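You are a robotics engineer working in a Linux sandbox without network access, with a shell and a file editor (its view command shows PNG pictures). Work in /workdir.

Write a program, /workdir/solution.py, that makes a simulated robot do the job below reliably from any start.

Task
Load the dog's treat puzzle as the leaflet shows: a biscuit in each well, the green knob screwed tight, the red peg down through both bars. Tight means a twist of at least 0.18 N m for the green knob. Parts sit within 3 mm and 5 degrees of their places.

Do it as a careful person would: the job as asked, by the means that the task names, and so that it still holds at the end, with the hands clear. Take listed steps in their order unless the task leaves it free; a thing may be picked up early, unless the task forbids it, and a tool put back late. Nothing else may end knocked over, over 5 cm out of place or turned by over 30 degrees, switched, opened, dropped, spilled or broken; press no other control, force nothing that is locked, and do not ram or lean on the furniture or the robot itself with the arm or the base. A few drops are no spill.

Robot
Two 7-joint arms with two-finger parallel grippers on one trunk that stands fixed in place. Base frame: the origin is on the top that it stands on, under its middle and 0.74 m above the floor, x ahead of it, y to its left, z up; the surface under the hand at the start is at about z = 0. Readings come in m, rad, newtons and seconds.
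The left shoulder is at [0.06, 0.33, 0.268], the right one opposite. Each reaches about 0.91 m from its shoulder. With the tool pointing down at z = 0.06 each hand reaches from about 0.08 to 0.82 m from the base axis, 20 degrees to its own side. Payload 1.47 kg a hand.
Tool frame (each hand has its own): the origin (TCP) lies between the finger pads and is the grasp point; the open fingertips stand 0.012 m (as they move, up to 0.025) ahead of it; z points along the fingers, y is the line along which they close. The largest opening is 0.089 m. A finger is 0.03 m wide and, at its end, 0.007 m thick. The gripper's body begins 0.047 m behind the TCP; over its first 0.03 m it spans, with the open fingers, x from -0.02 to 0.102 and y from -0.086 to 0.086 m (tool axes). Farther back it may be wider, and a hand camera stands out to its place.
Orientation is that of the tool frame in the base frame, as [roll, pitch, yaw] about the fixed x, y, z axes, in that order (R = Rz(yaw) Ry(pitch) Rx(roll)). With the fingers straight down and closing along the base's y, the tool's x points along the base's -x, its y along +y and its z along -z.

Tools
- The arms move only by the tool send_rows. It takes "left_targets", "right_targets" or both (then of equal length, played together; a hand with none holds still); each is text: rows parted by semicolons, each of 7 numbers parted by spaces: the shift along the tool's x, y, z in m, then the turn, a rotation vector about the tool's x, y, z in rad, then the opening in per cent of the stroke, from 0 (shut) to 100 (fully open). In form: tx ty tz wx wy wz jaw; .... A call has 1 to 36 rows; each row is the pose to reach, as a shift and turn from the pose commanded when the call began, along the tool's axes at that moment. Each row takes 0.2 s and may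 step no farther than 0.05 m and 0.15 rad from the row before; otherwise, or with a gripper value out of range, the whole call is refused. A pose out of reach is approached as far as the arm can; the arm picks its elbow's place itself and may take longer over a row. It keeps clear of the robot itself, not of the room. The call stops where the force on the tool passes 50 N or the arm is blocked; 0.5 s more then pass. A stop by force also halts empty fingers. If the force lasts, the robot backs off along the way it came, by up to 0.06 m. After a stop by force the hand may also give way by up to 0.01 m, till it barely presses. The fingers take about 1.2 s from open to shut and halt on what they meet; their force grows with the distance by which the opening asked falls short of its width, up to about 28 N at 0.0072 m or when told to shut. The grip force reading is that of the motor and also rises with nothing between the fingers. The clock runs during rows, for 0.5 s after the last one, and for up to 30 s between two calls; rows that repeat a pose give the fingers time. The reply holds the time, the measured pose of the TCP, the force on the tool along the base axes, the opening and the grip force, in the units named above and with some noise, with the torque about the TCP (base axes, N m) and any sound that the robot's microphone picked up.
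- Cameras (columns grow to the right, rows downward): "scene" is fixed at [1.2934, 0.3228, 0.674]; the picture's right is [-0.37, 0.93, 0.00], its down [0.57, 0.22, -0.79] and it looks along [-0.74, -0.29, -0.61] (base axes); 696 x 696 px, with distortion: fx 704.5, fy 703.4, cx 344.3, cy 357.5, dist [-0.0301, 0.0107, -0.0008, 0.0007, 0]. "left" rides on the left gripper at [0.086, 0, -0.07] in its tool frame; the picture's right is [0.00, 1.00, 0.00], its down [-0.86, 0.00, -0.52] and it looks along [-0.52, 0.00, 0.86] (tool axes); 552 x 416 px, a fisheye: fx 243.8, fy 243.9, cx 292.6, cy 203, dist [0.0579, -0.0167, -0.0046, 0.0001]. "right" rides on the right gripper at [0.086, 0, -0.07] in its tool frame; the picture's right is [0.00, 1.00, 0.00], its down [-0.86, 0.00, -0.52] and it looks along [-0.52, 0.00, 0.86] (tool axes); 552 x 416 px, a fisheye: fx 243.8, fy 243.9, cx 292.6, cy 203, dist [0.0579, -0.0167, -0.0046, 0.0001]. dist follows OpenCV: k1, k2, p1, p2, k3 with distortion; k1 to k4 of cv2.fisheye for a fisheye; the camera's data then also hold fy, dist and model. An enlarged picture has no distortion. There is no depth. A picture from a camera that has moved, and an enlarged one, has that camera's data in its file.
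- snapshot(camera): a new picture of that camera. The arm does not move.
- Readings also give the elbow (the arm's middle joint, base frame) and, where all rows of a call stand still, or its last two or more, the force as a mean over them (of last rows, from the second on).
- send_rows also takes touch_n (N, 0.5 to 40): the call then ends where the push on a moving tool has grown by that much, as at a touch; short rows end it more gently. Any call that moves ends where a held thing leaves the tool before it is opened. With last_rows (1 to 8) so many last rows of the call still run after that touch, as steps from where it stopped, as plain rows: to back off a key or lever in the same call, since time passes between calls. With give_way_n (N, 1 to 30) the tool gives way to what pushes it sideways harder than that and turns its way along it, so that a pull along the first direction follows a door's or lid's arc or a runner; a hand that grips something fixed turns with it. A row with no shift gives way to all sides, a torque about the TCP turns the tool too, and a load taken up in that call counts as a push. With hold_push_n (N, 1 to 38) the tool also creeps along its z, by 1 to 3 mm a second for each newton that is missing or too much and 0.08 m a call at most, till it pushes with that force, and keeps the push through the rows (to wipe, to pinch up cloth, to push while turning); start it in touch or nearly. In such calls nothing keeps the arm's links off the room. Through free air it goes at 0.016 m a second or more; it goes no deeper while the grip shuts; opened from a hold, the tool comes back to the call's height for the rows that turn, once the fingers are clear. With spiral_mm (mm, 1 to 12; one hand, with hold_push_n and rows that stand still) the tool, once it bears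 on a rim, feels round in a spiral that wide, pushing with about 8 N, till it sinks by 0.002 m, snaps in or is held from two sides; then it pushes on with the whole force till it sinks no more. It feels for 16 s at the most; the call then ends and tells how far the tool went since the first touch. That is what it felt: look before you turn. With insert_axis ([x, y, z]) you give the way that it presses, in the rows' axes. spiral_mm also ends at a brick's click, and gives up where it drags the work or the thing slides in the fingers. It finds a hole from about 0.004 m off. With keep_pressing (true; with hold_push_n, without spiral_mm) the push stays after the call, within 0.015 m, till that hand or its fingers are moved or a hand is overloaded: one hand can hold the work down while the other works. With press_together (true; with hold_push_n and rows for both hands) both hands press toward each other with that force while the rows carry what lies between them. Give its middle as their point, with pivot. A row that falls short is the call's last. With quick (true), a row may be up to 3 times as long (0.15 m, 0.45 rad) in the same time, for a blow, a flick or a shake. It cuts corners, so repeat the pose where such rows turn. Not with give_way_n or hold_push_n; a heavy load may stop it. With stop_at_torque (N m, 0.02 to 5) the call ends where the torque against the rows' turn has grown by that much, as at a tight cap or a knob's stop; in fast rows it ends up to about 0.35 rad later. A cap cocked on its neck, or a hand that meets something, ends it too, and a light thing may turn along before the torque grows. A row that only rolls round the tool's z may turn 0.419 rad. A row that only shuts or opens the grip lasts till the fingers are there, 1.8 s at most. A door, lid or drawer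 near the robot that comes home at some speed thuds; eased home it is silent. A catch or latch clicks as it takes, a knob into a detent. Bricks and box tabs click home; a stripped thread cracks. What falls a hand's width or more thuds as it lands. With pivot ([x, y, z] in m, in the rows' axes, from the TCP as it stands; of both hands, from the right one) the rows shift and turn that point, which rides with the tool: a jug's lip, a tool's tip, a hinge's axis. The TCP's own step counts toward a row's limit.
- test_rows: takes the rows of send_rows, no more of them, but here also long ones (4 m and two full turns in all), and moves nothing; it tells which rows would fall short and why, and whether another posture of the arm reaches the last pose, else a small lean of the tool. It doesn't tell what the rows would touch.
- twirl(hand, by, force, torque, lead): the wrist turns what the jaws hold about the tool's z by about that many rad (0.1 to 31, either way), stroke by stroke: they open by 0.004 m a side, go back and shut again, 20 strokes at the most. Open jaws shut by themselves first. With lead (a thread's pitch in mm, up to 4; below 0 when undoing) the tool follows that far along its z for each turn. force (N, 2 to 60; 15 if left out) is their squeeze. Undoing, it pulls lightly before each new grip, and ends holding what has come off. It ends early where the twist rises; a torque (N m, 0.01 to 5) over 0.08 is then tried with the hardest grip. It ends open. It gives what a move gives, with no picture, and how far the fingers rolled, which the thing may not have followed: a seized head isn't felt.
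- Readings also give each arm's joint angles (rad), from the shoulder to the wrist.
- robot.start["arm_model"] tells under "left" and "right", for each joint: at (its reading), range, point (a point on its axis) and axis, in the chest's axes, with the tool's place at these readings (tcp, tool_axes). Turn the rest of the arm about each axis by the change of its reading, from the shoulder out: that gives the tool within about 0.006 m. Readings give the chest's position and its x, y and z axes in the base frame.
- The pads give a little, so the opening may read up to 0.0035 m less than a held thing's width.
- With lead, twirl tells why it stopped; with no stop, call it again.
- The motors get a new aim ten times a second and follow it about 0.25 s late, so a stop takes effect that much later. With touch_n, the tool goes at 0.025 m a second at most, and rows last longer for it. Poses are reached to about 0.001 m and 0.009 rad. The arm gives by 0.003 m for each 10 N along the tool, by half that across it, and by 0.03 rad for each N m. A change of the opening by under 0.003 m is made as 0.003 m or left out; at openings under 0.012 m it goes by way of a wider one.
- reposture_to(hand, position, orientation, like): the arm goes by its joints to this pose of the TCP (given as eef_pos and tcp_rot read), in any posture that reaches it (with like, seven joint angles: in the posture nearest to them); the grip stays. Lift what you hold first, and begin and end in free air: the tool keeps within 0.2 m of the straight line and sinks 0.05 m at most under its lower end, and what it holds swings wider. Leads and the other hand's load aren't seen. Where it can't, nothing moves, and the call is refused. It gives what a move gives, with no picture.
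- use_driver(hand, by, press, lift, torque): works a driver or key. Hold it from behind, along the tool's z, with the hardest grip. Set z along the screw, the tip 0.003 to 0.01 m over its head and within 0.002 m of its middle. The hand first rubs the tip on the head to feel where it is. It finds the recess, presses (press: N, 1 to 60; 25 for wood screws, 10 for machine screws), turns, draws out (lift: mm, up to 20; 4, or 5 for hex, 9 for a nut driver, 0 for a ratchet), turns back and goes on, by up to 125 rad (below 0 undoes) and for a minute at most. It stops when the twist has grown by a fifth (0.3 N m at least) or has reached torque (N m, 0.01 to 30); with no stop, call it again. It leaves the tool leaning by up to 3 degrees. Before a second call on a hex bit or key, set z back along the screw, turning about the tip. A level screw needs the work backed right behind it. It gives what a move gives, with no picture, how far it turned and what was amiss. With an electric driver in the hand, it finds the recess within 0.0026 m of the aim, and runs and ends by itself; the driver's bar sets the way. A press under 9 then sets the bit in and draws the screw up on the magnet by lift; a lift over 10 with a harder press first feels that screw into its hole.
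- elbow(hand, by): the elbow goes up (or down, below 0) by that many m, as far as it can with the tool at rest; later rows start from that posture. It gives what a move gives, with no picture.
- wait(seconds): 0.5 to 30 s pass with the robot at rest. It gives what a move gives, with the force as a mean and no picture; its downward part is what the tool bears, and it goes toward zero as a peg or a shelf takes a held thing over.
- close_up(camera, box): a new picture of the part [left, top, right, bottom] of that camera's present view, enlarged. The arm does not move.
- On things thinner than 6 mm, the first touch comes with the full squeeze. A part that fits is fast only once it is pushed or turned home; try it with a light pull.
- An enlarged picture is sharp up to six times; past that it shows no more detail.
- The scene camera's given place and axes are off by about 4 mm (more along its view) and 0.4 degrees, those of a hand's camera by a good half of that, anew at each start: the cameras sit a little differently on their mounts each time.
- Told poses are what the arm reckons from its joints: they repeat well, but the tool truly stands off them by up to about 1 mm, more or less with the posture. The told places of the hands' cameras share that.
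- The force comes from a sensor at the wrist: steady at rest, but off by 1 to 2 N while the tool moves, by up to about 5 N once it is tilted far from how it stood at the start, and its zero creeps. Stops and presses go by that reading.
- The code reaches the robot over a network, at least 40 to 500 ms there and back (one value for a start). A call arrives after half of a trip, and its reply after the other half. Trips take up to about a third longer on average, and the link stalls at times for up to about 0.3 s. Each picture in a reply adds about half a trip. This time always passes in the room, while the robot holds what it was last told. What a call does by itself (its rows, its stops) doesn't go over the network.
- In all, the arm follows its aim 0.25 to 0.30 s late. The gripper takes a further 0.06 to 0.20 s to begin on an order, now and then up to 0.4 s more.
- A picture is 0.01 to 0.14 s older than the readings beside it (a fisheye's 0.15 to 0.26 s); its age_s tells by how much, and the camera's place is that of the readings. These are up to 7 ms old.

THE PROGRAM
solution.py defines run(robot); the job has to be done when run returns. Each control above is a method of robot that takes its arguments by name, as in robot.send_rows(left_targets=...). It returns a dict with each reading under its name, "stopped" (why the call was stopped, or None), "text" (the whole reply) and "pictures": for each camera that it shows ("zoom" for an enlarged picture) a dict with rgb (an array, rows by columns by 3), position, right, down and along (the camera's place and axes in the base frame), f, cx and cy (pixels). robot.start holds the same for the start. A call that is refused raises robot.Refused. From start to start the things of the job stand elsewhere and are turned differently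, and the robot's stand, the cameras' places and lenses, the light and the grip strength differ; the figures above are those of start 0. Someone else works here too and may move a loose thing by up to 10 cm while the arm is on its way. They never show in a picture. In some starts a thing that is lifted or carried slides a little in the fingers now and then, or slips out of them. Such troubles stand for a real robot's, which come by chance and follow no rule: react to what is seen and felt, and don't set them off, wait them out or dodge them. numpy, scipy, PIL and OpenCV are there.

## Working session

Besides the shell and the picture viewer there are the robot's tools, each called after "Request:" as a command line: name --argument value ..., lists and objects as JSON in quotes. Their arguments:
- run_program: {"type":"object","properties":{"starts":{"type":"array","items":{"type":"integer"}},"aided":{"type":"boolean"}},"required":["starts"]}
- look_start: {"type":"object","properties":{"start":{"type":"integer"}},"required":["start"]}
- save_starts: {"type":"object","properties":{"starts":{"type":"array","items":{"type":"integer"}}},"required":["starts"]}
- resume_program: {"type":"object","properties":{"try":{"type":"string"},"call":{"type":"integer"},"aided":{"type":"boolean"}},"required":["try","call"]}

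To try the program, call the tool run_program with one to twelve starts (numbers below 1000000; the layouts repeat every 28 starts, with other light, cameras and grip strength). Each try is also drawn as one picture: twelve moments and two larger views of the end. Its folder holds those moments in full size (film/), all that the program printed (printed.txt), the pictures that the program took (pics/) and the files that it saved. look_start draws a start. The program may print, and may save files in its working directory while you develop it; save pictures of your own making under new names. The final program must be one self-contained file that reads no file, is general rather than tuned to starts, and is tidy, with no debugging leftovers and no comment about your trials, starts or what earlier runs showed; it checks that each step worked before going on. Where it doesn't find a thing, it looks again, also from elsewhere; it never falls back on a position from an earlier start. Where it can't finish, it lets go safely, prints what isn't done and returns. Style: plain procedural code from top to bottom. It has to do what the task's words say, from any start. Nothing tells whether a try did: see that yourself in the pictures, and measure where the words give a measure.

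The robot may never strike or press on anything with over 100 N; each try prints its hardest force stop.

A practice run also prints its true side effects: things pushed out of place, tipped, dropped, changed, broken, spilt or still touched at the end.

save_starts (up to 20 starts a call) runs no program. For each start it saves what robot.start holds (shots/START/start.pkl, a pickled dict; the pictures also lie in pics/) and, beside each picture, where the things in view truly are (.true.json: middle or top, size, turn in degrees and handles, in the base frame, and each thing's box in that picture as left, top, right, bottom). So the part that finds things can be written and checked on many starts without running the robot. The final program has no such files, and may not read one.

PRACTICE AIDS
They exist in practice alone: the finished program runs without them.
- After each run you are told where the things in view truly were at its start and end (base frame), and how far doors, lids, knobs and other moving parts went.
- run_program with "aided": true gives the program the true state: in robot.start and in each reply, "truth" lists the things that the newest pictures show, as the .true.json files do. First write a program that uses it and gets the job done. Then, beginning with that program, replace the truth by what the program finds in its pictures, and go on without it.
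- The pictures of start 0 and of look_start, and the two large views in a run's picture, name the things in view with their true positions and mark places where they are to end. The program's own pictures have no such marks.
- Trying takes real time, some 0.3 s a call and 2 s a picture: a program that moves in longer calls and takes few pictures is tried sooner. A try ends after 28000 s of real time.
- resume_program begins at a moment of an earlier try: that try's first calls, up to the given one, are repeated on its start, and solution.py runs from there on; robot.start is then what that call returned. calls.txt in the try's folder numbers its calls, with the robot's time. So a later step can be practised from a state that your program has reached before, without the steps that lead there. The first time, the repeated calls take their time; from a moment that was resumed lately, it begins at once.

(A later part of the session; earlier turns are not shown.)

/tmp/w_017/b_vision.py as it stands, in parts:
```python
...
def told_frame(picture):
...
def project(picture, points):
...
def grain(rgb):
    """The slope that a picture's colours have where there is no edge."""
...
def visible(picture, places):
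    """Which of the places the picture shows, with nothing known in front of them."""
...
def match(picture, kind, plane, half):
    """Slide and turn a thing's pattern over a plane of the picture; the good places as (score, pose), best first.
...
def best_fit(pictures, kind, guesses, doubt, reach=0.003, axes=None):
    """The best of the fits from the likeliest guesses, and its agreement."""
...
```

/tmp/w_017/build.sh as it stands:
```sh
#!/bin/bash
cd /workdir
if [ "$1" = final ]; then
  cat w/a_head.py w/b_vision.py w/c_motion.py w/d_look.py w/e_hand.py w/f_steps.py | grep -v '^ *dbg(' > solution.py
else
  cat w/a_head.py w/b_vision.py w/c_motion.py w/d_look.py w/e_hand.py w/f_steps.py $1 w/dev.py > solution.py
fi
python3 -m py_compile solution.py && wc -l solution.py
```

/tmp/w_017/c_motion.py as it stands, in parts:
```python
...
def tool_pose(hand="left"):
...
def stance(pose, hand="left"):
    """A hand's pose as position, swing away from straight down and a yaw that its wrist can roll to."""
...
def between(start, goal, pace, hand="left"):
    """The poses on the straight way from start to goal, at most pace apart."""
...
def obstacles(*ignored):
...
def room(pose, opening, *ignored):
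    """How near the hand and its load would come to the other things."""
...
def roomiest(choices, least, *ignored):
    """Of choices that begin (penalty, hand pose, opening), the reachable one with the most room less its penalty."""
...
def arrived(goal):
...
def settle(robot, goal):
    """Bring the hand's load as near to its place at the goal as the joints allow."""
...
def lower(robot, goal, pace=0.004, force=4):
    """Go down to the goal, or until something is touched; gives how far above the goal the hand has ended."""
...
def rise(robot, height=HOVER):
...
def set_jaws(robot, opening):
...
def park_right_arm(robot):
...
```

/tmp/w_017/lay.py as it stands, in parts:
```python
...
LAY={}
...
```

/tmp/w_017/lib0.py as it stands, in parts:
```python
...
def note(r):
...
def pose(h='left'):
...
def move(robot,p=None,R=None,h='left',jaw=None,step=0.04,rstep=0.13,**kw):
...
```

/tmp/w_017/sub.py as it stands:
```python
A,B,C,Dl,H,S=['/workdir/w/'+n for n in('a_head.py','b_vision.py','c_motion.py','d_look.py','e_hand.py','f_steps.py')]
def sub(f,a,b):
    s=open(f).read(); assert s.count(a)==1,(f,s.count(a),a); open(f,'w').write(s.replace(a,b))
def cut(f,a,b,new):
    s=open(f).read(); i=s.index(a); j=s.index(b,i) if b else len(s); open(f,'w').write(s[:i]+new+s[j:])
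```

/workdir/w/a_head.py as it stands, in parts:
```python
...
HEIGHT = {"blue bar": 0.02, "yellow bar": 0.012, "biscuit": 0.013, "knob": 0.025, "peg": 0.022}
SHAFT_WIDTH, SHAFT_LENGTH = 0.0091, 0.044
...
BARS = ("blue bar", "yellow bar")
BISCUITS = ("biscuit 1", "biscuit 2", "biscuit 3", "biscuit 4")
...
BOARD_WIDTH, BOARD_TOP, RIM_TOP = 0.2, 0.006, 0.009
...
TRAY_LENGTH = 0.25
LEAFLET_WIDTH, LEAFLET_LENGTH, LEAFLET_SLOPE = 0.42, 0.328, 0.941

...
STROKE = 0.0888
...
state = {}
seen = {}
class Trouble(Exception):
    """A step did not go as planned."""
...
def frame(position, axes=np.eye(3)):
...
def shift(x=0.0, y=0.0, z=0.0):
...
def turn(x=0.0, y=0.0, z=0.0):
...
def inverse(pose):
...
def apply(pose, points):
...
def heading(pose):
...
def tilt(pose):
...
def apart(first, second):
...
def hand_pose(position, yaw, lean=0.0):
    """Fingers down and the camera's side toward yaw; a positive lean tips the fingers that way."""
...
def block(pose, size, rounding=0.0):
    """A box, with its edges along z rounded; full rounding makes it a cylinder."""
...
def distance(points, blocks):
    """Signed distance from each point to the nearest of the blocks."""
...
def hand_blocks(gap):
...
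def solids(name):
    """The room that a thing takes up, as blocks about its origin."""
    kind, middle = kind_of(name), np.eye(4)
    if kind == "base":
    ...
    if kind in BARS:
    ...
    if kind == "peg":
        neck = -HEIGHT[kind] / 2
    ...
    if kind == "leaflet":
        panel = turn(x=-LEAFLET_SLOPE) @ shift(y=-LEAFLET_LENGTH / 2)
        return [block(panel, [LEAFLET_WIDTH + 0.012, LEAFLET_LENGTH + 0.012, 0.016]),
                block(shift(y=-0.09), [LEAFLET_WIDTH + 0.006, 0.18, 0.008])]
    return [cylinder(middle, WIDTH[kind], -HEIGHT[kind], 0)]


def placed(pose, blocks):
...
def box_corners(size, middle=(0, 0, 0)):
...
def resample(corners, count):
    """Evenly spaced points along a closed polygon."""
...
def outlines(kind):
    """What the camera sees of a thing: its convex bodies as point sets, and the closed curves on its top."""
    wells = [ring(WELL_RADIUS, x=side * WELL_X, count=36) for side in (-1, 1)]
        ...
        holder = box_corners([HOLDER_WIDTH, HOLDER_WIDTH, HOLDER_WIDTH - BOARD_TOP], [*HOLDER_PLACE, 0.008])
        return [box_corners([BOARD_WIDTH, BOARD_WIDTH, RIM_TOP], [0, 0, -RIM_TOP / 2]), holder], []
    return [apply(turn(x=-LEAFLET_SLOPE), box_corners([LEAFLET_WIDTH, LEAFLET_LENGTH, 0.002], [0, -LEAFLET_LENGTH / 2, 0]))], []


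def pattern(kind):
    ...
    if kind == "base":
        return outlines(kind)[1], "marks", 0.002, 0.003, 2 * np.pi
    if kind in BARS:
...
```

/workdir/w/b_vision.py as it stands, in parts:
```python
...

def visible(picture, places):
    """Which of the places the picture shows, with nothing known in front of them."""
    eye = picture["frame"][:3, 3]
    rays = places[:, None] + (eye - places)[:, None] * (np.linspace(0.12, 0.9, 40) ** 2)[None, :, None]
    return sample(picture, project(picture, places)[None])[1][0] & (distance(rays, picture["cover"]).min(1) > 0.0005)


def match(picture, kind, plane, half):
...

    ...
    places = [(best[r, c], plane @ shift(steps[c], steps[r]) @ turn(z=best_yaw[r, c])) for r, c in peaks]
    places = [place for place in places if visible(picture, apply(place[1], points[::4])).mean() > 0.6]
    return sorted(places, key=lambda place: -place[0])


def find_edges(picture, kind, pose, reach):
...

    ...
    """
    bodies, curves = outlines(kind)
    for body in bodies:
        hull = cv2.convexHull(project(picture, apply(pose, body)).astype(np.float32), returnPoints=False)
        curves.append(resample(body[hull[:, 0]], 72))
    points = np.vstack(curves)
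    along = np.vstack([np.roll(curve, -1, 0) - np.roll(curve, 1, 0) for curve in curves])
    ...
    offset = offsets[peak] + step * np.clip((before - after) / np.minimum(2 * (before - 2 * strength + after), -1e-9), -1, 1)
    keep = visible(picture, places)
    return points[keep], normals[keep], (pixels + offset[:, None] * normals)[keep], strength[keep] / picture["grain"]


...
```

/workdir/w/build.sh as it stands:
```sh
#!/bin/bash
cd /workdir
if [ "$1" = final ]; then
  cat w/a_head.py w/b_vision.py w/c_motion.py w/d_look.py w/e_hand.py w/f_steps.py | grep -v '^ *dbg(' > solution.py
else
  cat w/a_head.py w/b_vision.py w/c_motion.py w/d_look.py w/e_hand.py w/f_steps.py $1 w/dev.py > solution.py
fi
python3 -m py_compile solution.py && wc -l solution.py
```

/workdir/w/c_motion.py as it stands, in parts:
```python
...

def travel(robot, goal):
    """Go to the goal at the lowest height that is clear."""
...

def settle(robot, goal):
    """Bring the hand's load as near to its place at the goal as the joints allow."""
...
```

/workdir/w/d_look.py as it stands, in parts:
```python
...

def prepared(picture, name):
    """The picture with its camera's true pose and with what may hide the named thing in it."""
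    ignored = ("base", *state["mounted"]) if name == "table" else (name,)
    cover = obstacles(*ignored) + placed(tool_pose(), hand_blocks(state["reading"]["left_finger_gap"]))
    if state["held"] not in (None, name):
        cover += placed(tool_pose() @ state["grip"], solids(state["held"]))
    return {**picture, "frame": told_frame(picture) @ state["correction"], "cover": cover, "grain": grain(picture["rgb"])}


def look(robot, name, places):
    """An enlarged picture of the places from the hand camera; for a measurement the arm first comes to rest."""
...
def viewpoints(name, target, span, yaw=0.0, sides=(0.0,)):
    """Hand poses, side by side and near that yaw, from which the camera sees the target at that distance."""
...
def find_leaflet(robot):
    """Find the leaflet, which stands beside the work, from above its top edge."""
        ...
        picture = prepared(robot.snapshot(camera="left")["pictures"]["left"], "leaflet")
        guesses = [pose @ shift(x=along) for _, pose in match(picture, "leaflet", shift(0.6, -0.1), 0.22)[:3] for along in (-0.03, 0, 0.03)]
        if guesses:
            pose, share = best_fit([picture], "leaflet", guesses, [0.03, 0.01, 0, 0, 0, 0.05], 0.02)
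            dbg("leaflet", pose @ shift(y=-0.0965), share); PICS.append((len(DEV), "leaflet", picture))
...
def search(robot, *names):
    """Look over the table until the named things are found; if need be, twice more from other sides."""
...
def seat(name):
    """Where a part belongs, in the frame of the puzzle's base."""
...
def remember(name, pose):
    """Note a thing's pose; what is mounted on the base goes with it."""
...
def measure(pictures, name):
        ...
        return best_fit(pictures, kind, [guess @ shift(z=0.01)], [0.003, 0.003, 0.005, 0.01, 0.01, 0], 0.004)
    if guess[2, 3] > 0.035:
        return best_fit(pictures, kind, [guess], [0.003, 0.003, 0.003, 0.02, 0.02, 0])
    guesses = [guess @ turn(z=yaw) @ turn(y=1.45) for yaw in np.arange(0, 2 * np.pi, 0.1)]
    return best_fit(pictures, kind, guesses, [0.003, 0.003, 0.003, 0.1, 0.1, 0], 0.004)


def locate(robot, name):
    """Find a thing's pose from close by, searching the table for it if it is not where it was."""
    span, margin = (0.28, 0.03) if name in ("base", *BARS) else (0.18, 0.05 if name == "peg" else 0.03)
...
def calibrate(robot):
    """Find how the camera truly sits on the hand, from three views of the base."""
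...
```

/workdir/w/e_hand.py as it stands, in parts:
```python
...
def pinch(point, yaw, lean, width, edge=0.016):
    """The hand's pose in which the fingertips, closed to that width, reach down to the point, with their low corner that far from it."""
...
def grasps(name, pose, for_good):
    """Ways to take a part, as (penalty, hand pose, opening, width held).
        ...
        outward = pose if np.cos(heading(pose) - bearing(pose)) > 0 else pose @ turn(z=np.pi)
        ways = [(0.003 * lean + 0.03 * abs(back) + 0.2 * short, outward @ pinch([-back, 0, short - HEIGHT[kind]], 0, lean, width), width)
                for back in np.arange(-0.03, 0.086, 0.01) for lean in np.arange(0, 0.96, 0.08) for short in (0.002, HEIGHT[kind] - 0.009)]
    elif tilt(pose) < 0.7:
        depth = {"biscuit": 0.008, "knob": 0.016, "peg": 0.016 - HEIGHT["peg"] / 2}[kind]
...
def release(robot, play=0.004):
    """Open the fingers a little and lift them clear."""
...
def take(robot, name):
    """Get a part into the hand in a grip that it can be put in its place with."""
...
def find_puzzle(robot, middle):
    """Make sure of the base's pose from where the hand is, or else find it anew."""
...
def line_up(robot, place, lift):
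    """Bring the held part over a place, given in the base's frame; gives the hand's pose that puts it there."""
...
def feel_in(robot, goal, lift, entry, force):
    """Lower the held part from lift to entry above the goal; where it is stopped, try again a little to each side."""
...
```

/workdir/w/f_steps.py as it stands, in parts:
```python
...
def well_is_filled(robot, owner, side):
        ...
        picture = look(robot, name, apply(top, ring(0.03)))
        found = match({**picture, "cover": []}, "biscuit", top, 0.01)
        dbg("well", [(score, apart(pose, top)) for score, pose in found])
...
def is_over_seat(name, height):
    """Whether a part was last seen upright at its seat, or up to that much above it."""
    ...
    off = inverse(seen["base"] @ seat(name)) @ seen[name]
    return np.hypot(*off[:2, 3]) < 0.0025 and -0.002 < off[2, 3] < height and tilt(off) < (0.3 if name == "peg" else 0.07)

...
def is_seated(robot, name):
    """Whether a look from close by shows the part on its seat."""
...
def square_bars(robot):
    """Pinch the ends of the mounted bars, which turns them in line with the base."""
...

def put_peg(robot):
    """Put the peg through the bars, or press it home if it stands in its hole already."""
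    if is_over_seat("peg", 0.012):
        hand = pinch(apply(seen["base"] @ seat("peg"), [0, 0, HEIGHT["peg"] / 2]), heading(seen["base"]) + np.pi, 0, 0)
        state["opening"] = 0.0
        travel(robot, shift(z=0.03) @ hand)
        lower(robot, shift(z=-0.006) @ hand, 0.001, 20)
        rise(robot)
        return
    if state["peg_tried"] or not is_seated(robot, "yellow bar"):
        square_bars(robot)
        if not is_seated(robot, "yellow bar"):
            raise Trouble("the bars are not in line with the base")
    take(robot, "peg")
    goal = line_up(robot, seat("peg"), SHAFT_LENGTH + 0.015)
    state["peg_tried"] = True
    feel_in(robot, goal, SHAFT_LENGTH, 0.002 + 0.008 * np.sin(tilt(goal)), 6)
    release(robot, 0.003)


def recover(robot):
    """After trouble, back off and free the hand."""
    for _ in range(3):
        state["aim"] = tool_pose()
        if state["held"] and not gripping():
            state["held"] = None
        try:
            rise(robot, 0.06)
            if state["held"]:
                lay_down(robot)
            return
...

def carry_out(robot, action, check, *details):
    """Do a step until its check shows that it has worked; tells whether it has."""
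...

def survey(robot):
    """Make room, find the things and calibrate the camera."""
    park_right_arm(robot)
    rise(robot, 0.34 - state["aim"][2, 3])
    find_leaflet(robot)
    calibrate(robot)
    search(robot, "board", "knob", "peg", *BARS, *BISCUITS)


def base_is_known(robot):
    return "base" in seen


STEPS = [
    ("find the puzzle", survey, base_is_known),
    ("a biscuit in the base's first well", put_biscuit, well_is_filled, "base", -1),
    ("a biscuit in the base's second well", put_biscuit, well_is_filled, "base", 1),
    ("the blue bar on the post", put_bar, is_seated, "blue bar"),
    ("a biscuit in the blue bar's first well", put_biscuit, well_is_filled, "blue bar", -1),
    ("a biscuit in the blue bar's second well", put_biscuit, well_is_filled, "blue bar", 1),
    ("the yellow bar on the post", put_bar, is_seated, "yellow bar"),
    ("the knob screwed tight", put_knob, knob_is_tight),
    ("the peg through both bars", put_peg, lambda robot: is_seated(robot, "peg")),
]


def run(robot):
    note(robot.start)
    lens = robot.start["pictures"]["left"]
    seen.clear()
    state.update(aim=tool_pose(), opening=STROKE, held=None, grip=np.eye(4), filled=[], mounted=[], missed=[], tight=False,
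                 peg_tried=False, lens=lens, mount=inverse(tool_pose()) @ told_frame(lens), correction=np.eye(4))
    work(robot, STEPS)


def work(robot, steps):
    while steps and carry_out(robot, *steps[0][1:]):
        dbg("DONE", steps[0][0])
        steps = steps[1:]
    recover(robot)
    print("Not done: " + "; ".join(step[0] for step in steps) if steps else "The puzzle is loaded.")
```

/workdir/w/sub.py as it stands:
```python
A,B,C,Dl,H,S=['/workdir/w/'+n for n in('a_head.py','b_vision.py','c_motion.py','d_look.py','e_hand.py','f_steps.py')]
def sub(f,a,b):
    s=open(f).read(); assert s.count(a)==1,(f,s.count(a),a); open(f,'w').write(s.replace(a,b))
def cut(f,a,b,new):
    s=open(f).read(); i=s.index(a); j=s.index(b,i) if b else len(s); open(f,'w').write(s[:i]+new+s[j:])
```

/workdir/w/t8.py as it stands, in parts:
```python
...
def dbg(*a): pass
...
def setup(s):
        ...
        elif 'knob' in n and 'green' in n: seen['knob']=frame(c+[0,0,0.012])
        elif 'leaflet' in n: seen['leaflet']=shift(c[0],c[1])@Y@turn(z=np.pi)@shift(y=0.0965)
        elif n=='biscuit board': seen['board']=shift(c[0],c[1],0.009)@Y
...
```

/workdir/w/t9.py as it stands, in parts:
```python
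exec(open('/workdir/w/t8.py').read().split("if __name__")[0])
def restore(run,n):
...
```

View /workdir/w/m2.png

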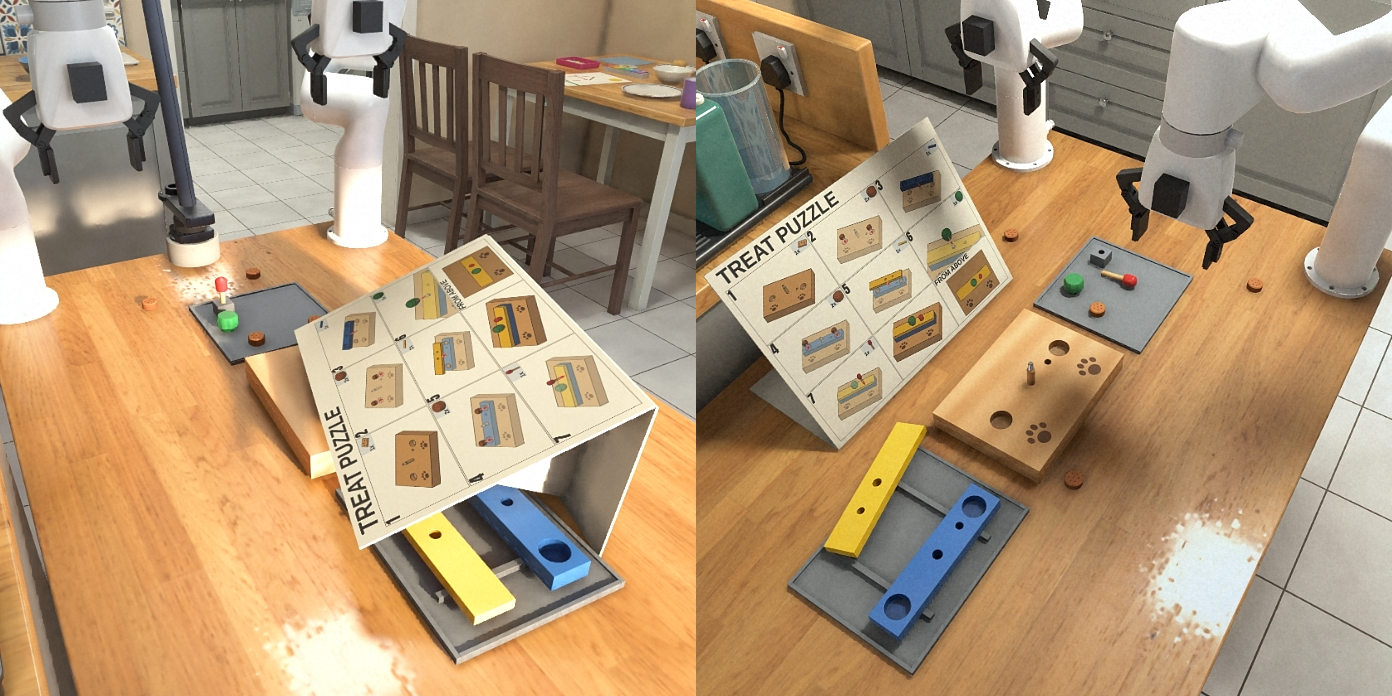

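```bash
cd /workdir/w
python3 - <<'E'
from sub import *
sub(A,'LEAFLET_WIDTH, LEAFLET_LENGTH, LEAFLET_SLOPE = 0.42, 0.328, 0.941','LEAFLET_WIDTH, LEAFLET_LENGTH, LEAFLET_SLOPE = 0.42, 0.3, np.pi / 3')
sub(A,'''        panel = turn(x=-LEAFLET_SLOPE) @ shift(y=-LEAFLET_LENGTH / 2)
        return [block(panel, [LEAFLET_WIDTH + 0.012, LEAFLET_LENGTH + 0.012, 0.016]),
                block(shift(y=-0.09), [LEAFLET_WIDTH + 0.006, 0.18, 0.008])]''','''        panel = turn(x=-LEAFLET_SLOPE) @ shift(y=-LEAFLET_LENGTH / 2)
        return [block(panel, [LEAFLET_WIDTH + 0.008, LEAFLET_LENGTH + 0.008, 0.012]),
                block(shift(0, -0.096, -0.003), [LEAFLET_WIDTH + 0.006, 0.196, 0.006])]''')
sub(Dl,'shift(0.6, -0.1), 0.22)','shift(0.6, -0.1, 0.005), 0.22)')
sub(Dl,'[0.03, 0.01, 0, 0, 0, 0.05], 0.02)','[0.03, 0.01, 0.002, 0.005, 0, 0.05], 0.02)')
# paws only
sub(A,'''        return outlines(kind)[1], "marks", 0.002, 0.003, 2 * np.pi''','''        return outlines(kind)[1][:10], "marks", 0.002, 0.003, 2 * np.pi''')
sub(A,'''        return [box_corners([BOARD_WIDTH, BOARD_WIDTH, RIM_TOP], [0, 0, -RIM_TOP / 2]), holder], []''','''        return [holder, box_corners([BOARD_WIDTH, BOARD_WIDTH, RIM_TOP], [0, 0, -RIM_TOP / 2])], []''')
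sub(A,'''its convex bodies as point sets, and the closed curves on its top.''','''its convex bodies as point sets, the upper first, and the closed curves on its top.''')
# screens
sub(B,'''def visible(picture, places):
    """Which of the places the picture shows, with nothing known in front of them."""''','''def visible(picture, places, blocks):
    """Which of the places the picture shows, with none of the blocks in front of them."""''')
sub(B,'distance(rays, picture["cover"])','distance(rays, blocks)')
sub(B,'visible(picture, apply(place[1], points[::4]))','visible(picture, apply(place[1], points[::4]), picture["screens"])')
sub(B,'''    bodies, curves = outlines(kind)
    for body in bodies:
        hull = cv2.convexHull(project(picture, apply(pose, body)).astype(np.float32), returnPoints=False)
        curves.append(resample(body[hull[:, 0]], 72))
''','''    bodies, curves = outlines(kind)
    for body in bodies:
        hull = cv2.convexHull(project(picture, apply(pose, body)).astype(np.float32), returnPoints=False)
        curves.append(resample(body[hull[:, 0]], 72))
''')
sub(B,'''    keep = visible(picture, places)
''','''    keep = visible(picture, places, picture["cover"])
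    if len(bodies) > 1:
        upper = pixels[-144:-72].astype(np.float32)
        keep[-72:] &= [cv2.pointPolygonTest(upper, pixel, True) < -1 for pixel in pixels[-72:].tolist()]
''')
cut(Dl,'def prepared(','def look(','''def prepared(picture, name):
    """The picture with its camera's true pose, with all that may hide the named thing in it, and with the tall ones of these."""
    hand = placed(tool_pose(), hand_blocks(state["reading"]["left_finger_gap"]))
    if state["held"] not in (None, name):
        hand += placed(tool_pose() @ state["grip"], solids(state["held"]))
    return {**picture, "frame": told_frame(picture) @ state["correction"], "grain": grain(picture["rgb"]),
            "cover": hand + obstacles(name), "screens": hand + obstacles(name, *(seen.keys() - {"leaflet"}))}


''')
sub(S,'match({**picture, "cover": []}, "biscuit", top, 0.01)','match(picture, "biscuit", top, 0.01)')
sub(Dl,'''    if guess[2, 3] > 0.035:
        return best_fit(pictures, kind, [guess], [0.003, 0.003, 0.003, 0.02, 0.02, 0])
    guesses = [guess @ turn(z=yaw) @ turn(y=1.45) for yaw in np.arange(0, 2 * np.pi, 0.1)]
    return best_fit(pictures, kind, guesses, [0.003, 0.003, 0.003, 0.1, 0.1, 0], 0.004)
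''','''    guesses = [guess @ turn(z=yaw) @ turn(y=1.45) for yaw in np.arange(0, 2 * np.pi, 0.1)]
    fits = [best_fit(pictures, kind, guesses, [0.003, 0.003, 0.003, 0.1, 0.1, 0], 0.004)]
    if guess[2, 3] > 0.035:
        fits.append(best_fit(pictures, kind, [guess], [0.003, 0.003, 0.003, 0.005, 0.005, 0]))
    return max(fits, key=lambda found: found[1])
''')
# bar roll
sub(H,'''        ways = [(0.003 * lean + 0.03 * abs(back) + 0.2 * short, outward @ pinch([-back, 0, short - HEIGHT[kind]], 0, lean, width), width)
                for back in np.arange(-0.03, 0.086, 0.01) for lean in np.arange(0, 0.96, 0.08) for short in (0.002, HEIGHT[kind] - 0.009)]
''','''        for level in (0, 0.5, 1) if abs(outward[2, 1]) > 0.08 else (0,):
            axes = outward @ turn(x=-level * np.arcsin(outward[2, 1]))
            ways += [(0.003 * lean + 0.03 * abs(back) + 0.2 * short + 0.002 * level, axes @ pinch([-back, 0, short - HEIGHT[kind]], 0, lean, width), width)
                     for back in np.arange(-0.03, 0.086, 0.01) for lean in np.arange(0, 0.96, 0.08) for short in (0.002, HEIGHT[kind] - 0.009)]
''')
# untwist
cut(C,'def travel(robot, goal):','def settle(','''def cross(robot, goal):
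    """Go to the goal at the lowest height that is clear."""
    for height in (0, 0.13, 0.17, 0.22, 0.28, 0.36):
        start, end = (shift(z=max(height - pose[2, 3], 0)) @ pose for pose in (state["aim"], goal))
        if all(room(pose, state["opening"]) > 0.012 for pose in between(start, end, 0.015)[:-1]):
            break
    move(robot, *[corner for corner in (start, end) if min(apart(corner, state["aim"]), apart(corner, goal)) > 0], goal)


def untwist(robot):
    """In free air, bring the arm into the posture with its elbow up and outward, from which it reaches the whole table."""
    cross(robot, hand_pose([0.58, 0.27, 0.33], 0))
    reading = state["reading"]
    note(robot.reposture_to(hand="left", position=list(reading["left_eef_pos"]), orientation=list(reading["left_tcp_rot"]),
                            like=[-0.6, 0.55, 0.8, 1.6, -0.45, 1.4, 0.3]))
    state["aim"] = tool_pose()


def travel(robot, goal):
    """Go to the goal; if a joint is near its end there, come again in a better posture."""
    for first in (True, False, False):
        cross(robot, goal)
        twisted = np.abs(state["reading"]["left_joint angles"][0:5:2]).max() > 2.9
        if first and (twisted or "at its end" in state["reading"]["text"]):
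            untwist(robot)
        elif arrived(goal):
            return
    state["missed"].append(goal)
    raise Trouble("the arm does not reach its goal")


''')
# peg
cut(S,'def put_peg(robot):','def recover(','''def put_peg(robot):
    if state["peg_tried"] or not is_seated(robot, "yellow bar"):
        square_bars(robot)
        if not is_seated(robot, "yellow bar"):
            raise Trouble("the bars are not in line with the base")
    take(robot, "peg")
    goal = line_up(robot, seat("peg"), SHAFT_LENGTH + 0.015)
    state["peg_tried"] = True
    feel_in(robot, goal, SHAFT_LENGTH, 0.002 + 0.008 * np.sin(tilt(goal)), 6)
    release(robot, 0.003)


def peg_is_down(robot):
    """If the peg stands in its hole, press it home with the shut fingers and feel how high its head is."""
    locate(robot, "peg")
    find_puzzle(robot, 0.0)
    dbg("seated peg", inverse(seen["base"] @ seat("peg")) @ seen["peg"])
    if not is_over_seat("peg", 0.02):
        return False
    hand = pinch(apply(seen["base"] @ seat("peg"), [0, 0, HEIGHT["peg"] / 2]), heading(seen["base"]) + np.pi, 0, 0)
    set_jaws(robot, 0.0)
    travel(robot, shift(z=0.03) @ hand)
    lower(robot, shift(z=-0.003) @ hand, 0.002, 10)
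    height = tool_pose()[2, 3] - hand[2, 3]
    dbg("peg height", height)
    rise(robot)
    return abs(height) < 0.002


''')
sub(S,'put_peg, lambda robot: is_seated(robot, "peg"))','put_peg, peg_is_down)')
sub(S,'''    return np.hypot(*off[:2, 3]) < 0.0025 and -0.002 < off[2, 3] < height and tilt(off) < (0.3 if name == "peg" else 0.07)''',
'''    return np.hypot(*off[:2, 3]) < 0.0025 and -0.005 < off[2, 3] < height and tilt(off) < (0.3 if name == "peg" else 0.07)''')
cut(S,'def carry_out(','def survey(','''def attempt(robot, step, *details):
    """Gives what the step gives, or False if it runs into trouble."""
    try:
        return step(robot, *details)
    except (Trouble, robot.Refused) as trouble:
        print(f"Trouble: {trouble}")
        dbg("TROUBLE", trouble)
        recover(robot)
        return False


''')
cut(S,'def survey(',None,'''def survey(robot):
    """Make room, calibrate the camera and find the things."""
    park_right_arm(robot)
    rise(robot, 0.34 - state["aim"][2, 3])
    untwist(robot)
    find_leaflet(robot)
    calibrate(robot)
    search(robot, "board", "knob", "peg", *BARS, *BISCUITS)
    return True


STEPS = [
    ("a biscuit in the base's first well", put_biscuit, well_is_filled, "base", -1),
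    ("a biscuit in the base's second well", put_biscuit, well_is_filled, "base", 1),
    ("the blue bar on the post", put_bar, is_seated, "blue bar"),
    ("a biscuit in the blue bar's first well", put_biscuit, well_is_filled, "blue bar", -1),
    ("a biscuit in the blue bar's second well", put_biscuit, well_is_filled, "blue bar", 1),
    ("the yellow bar on the post", put_bar, is_seated, "yellow bar"),
    ("the knob screwed tight", put_knob, knob_is_tight),
    ("the peg through both bars", put_peg, peg_is_down),
]


def run(robot):
    note(robot.start)
    lens = robot.start["pictures"]["left"]
    seen.clear()
    state.update(aim=tool_pose(), opening=STROKE, held=None, grip=np.eye(4), filled=[], mounted=[], missed=[], tight=False,
                 peg_tried=False, lens=lens, mount=inverse(tool_pose()) @ told_frame(lens), correction=np.eye(4))
    if not attempt(robot, survey):
        attempt(robot, survey)
    work(robot, STEPS)


def work(robot, steps):
    while steps:
        _, action, check, *details = steps[0]
        if not any("base" in seen and attempt(robot, step, *details) for step in 5 * (action, check)):
            break
        dbg("DONE", steps[0][0])
        steps = steps[1:]
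    recover(robot)
    print("Not done: " + "; ".join(step[0] for step in steps) if steps else "The puzzle is loaded.")
''')
sub('/workdir/w/t8.py',"shift(c[0],c[1])@Y@turn(z=np.pi)@shift(y=0.0965)","shift(c[0],c[1],0.005)@Y@turn(z=np.pi)@shift(y=0.095)")
E
python3 t8.py 0 3 4 8 14 17 21 23 26 25 | cut -c1-200
cat > t12.py <<'E'
exec(open('/workdir/w/t8.py').read().split("if __name__")[0])
for s in LAY:
    if s==12: continue
    setup(s); out=[]
    for n in BARS:
        t=[t for t in LAY[s] if t['name']==n][0]
        if s==14 and n[0]=='y': seen[n]=frame([.813,-.071,.024],np.array([[ 0.969,-0.246,-0.002],[0.239,0.944,-0.228],[0.058,0.221,0.974]]))
        V=viewpoints(n,seen[n][:3,3],0.28,0,(-0.056,0.056))
        w=roomiest(grasps(n,seen[n],False),0.0003,n)
        out.append('%s V%s G%s'%(n[0],V and 'y%.0f t%.0f'%(np.degrees(stance(V[0])[6]),np.degrees(tilt(V[0]))),w and 'back%.0f t%.0f op%.0f r%.1f'%(1000*np.hypot(*(w[1]-seen[n])[:2,3]),np.degrees(tilt(w[1])),w[2]*1000,room(w[1],w[2],n)*1000)))
        if n[0]=='b': state['mounted']=[n]; remember('base',seen['base'])
    state['mounted']=[]
    print(s,'; '.join(out),flush=True)
E
time python3 t12.py
```

```text
0 bisc(279,-176) Vy0 t17 Gy-0 t0 r6.7; bisc(170,71) Vy-0 t14 Gy-0 t0 r24.0; bisc(240,5) Vy0 t0 Gy-40 t0 r3.2
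3 bisc(151,195) Vy-0 t29 Gy-20 t29 r32.2
4 bisc(157,161) Vy0 t29 Gy-30 t20 r45.9
8 bisc(105,14) Vy0 t29 Gy-0 t11 r15.9
14 bisc(173,217) Vy0 t29 Gy-10 t29 r52.6; bisc(286,-206) Vy-0 t17 Gy30 t0 r10.8
17 bisc(132,26) Vy0 t14 Gy-0 t0 r21.2
21 bisc(118,17) Vy-0 t29 Gy-0 t0 r7.1; bisc(296,-196) Vy0 t17 Gy30 t0 r16.3
23 
26 bisc(317,-209) Vy-0 t32 Gy20 t11 r6.7; bisc(154,-89) Vy0 t14 Gy-0 t0 r40.0
25 
0 b Vy0 t32 Gback14 t37 op60 r43.6; y Vy-0 t32 Gback17 t46 op60 r30.7
1 b Vy0 t32 Gback14 t37 op60 r22.7; y Vy-0 t32 Gback27 t46 op60 r33.3
2 b Vy0 t32 Gback14 t37 op60 r22.7; y Vy-0 t32 Gback27 t46 op60 r28.2
3 b Vy0 t32 Gback11 t28 op60 r22.9; y Vy0 t32 Gback14 t37 op60 r43.3
4 b Vy-0 t32 Gback14 t37 op60 r22.8; y Vy-0 t32 Gback18 t50 op60 r35.9
5 b Vy0 t32 Gback14 t37 op60 r22.8; y Vy0 t32 Gback18 t50 op60 r35.4
6 b Vy0 t32 Gback11 t28 op60 r36.8; y Vy0 t32 Gback28 t50 op60 r24.6
7 b Vy0 t32 Gback14 t37 op60 r22.7; y Vy-0 t32 Gback27 t46 op60 r27.7
8 b Vy-0 t32 Gback14 t37 op60 r32.2; y Vy0 t46 Gback27 t46 op60 r42.4
9 b Vy0 t32 Gback11 t28 op60 r36.7; y Vy-0 t32 Gback17 t46 op60 r22.9
10 b Vy0 t32 Gback9 t23 op60 r34.3; y Vy0 t32 Gback27 t46 op60 r41.3
11 b Vy0 t32 Gback14 t37 op60 r37.2; y Vy0 t32 Gback14 t37 op60 r39.9
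13 b Vy-0 t32 Gback14 t37 op60 r22.8; y Vy0 t32 Gback18 t50 op60 r28.5
14 b Vy0 t32 Gback14 t37 op60 r55.8; y Vy0 t32 Gback39 t54 op60 r14.6
43 b Vy-0 t32 Gback14 t37 op60 r22.8; y Vy0 t46 Gback38 t50 op60 r17.1
16 b Vy0 t32 Gback12 t32 op60 r22.8; y Vy0 t32 Gback28 t50 op60 r26.3
17 b Vy0 t32 Gback12 t32 op60 r55.9; y Vy-0 t46 Gback17 t46 op60 r35.6
18 b Vy0 t32 Gback12 t32 op60 r22.7; y Vy-0 t32 Gback18 t50 op60 r25.4
19 b Vy0 t32 Gback12 t32 op60 r22.2; y Vy0 t32 Gback17 t46 op60 r41.6
20 b Vy0 t32 Gback14 t37 op60 r22.7; y Vy-0 t32 Gback27 t46 op60 r35.4
21 b Vy0 t32 Gback14 t37 op60 r22.7; y Vy-0 t32 Gback27 t46 op60 r29.6
22 b Vy-0 t32 Gback14 t37 op60 r22.9; y Vy-0 t32 Gback18 t50 op60 r23.4
23 b Vy0 t32 Gback14 t37 op60 r37.7; y Vy0 t32 Gback15 t41 op60 r31.3
24 b Vy0 t32 Gback12 t32 op60 r22.8; y Vy0 t32 Gback25 t41 op60 r38.3
25 b Vy-0 t32 Gback14 t37 op60 r3.1; y Vy0 t32 Gback17 t46 op60 r40.3
26 b Vy0 t32 Gback9 t23 op60 r40.3; y Vy-0 t32 Gback27 t46 op60 r40.6
27 b Vy0 t32 Gback12 t32 op60 r49.7; y Vy0 t32 Gback17 t46 op60 r36.2
real	0m3.573s
user	0m3.730s
sys	0m0.044s
```

```bash
cd /workdir; w/build.sh
```

```text
1280 solution.py
```

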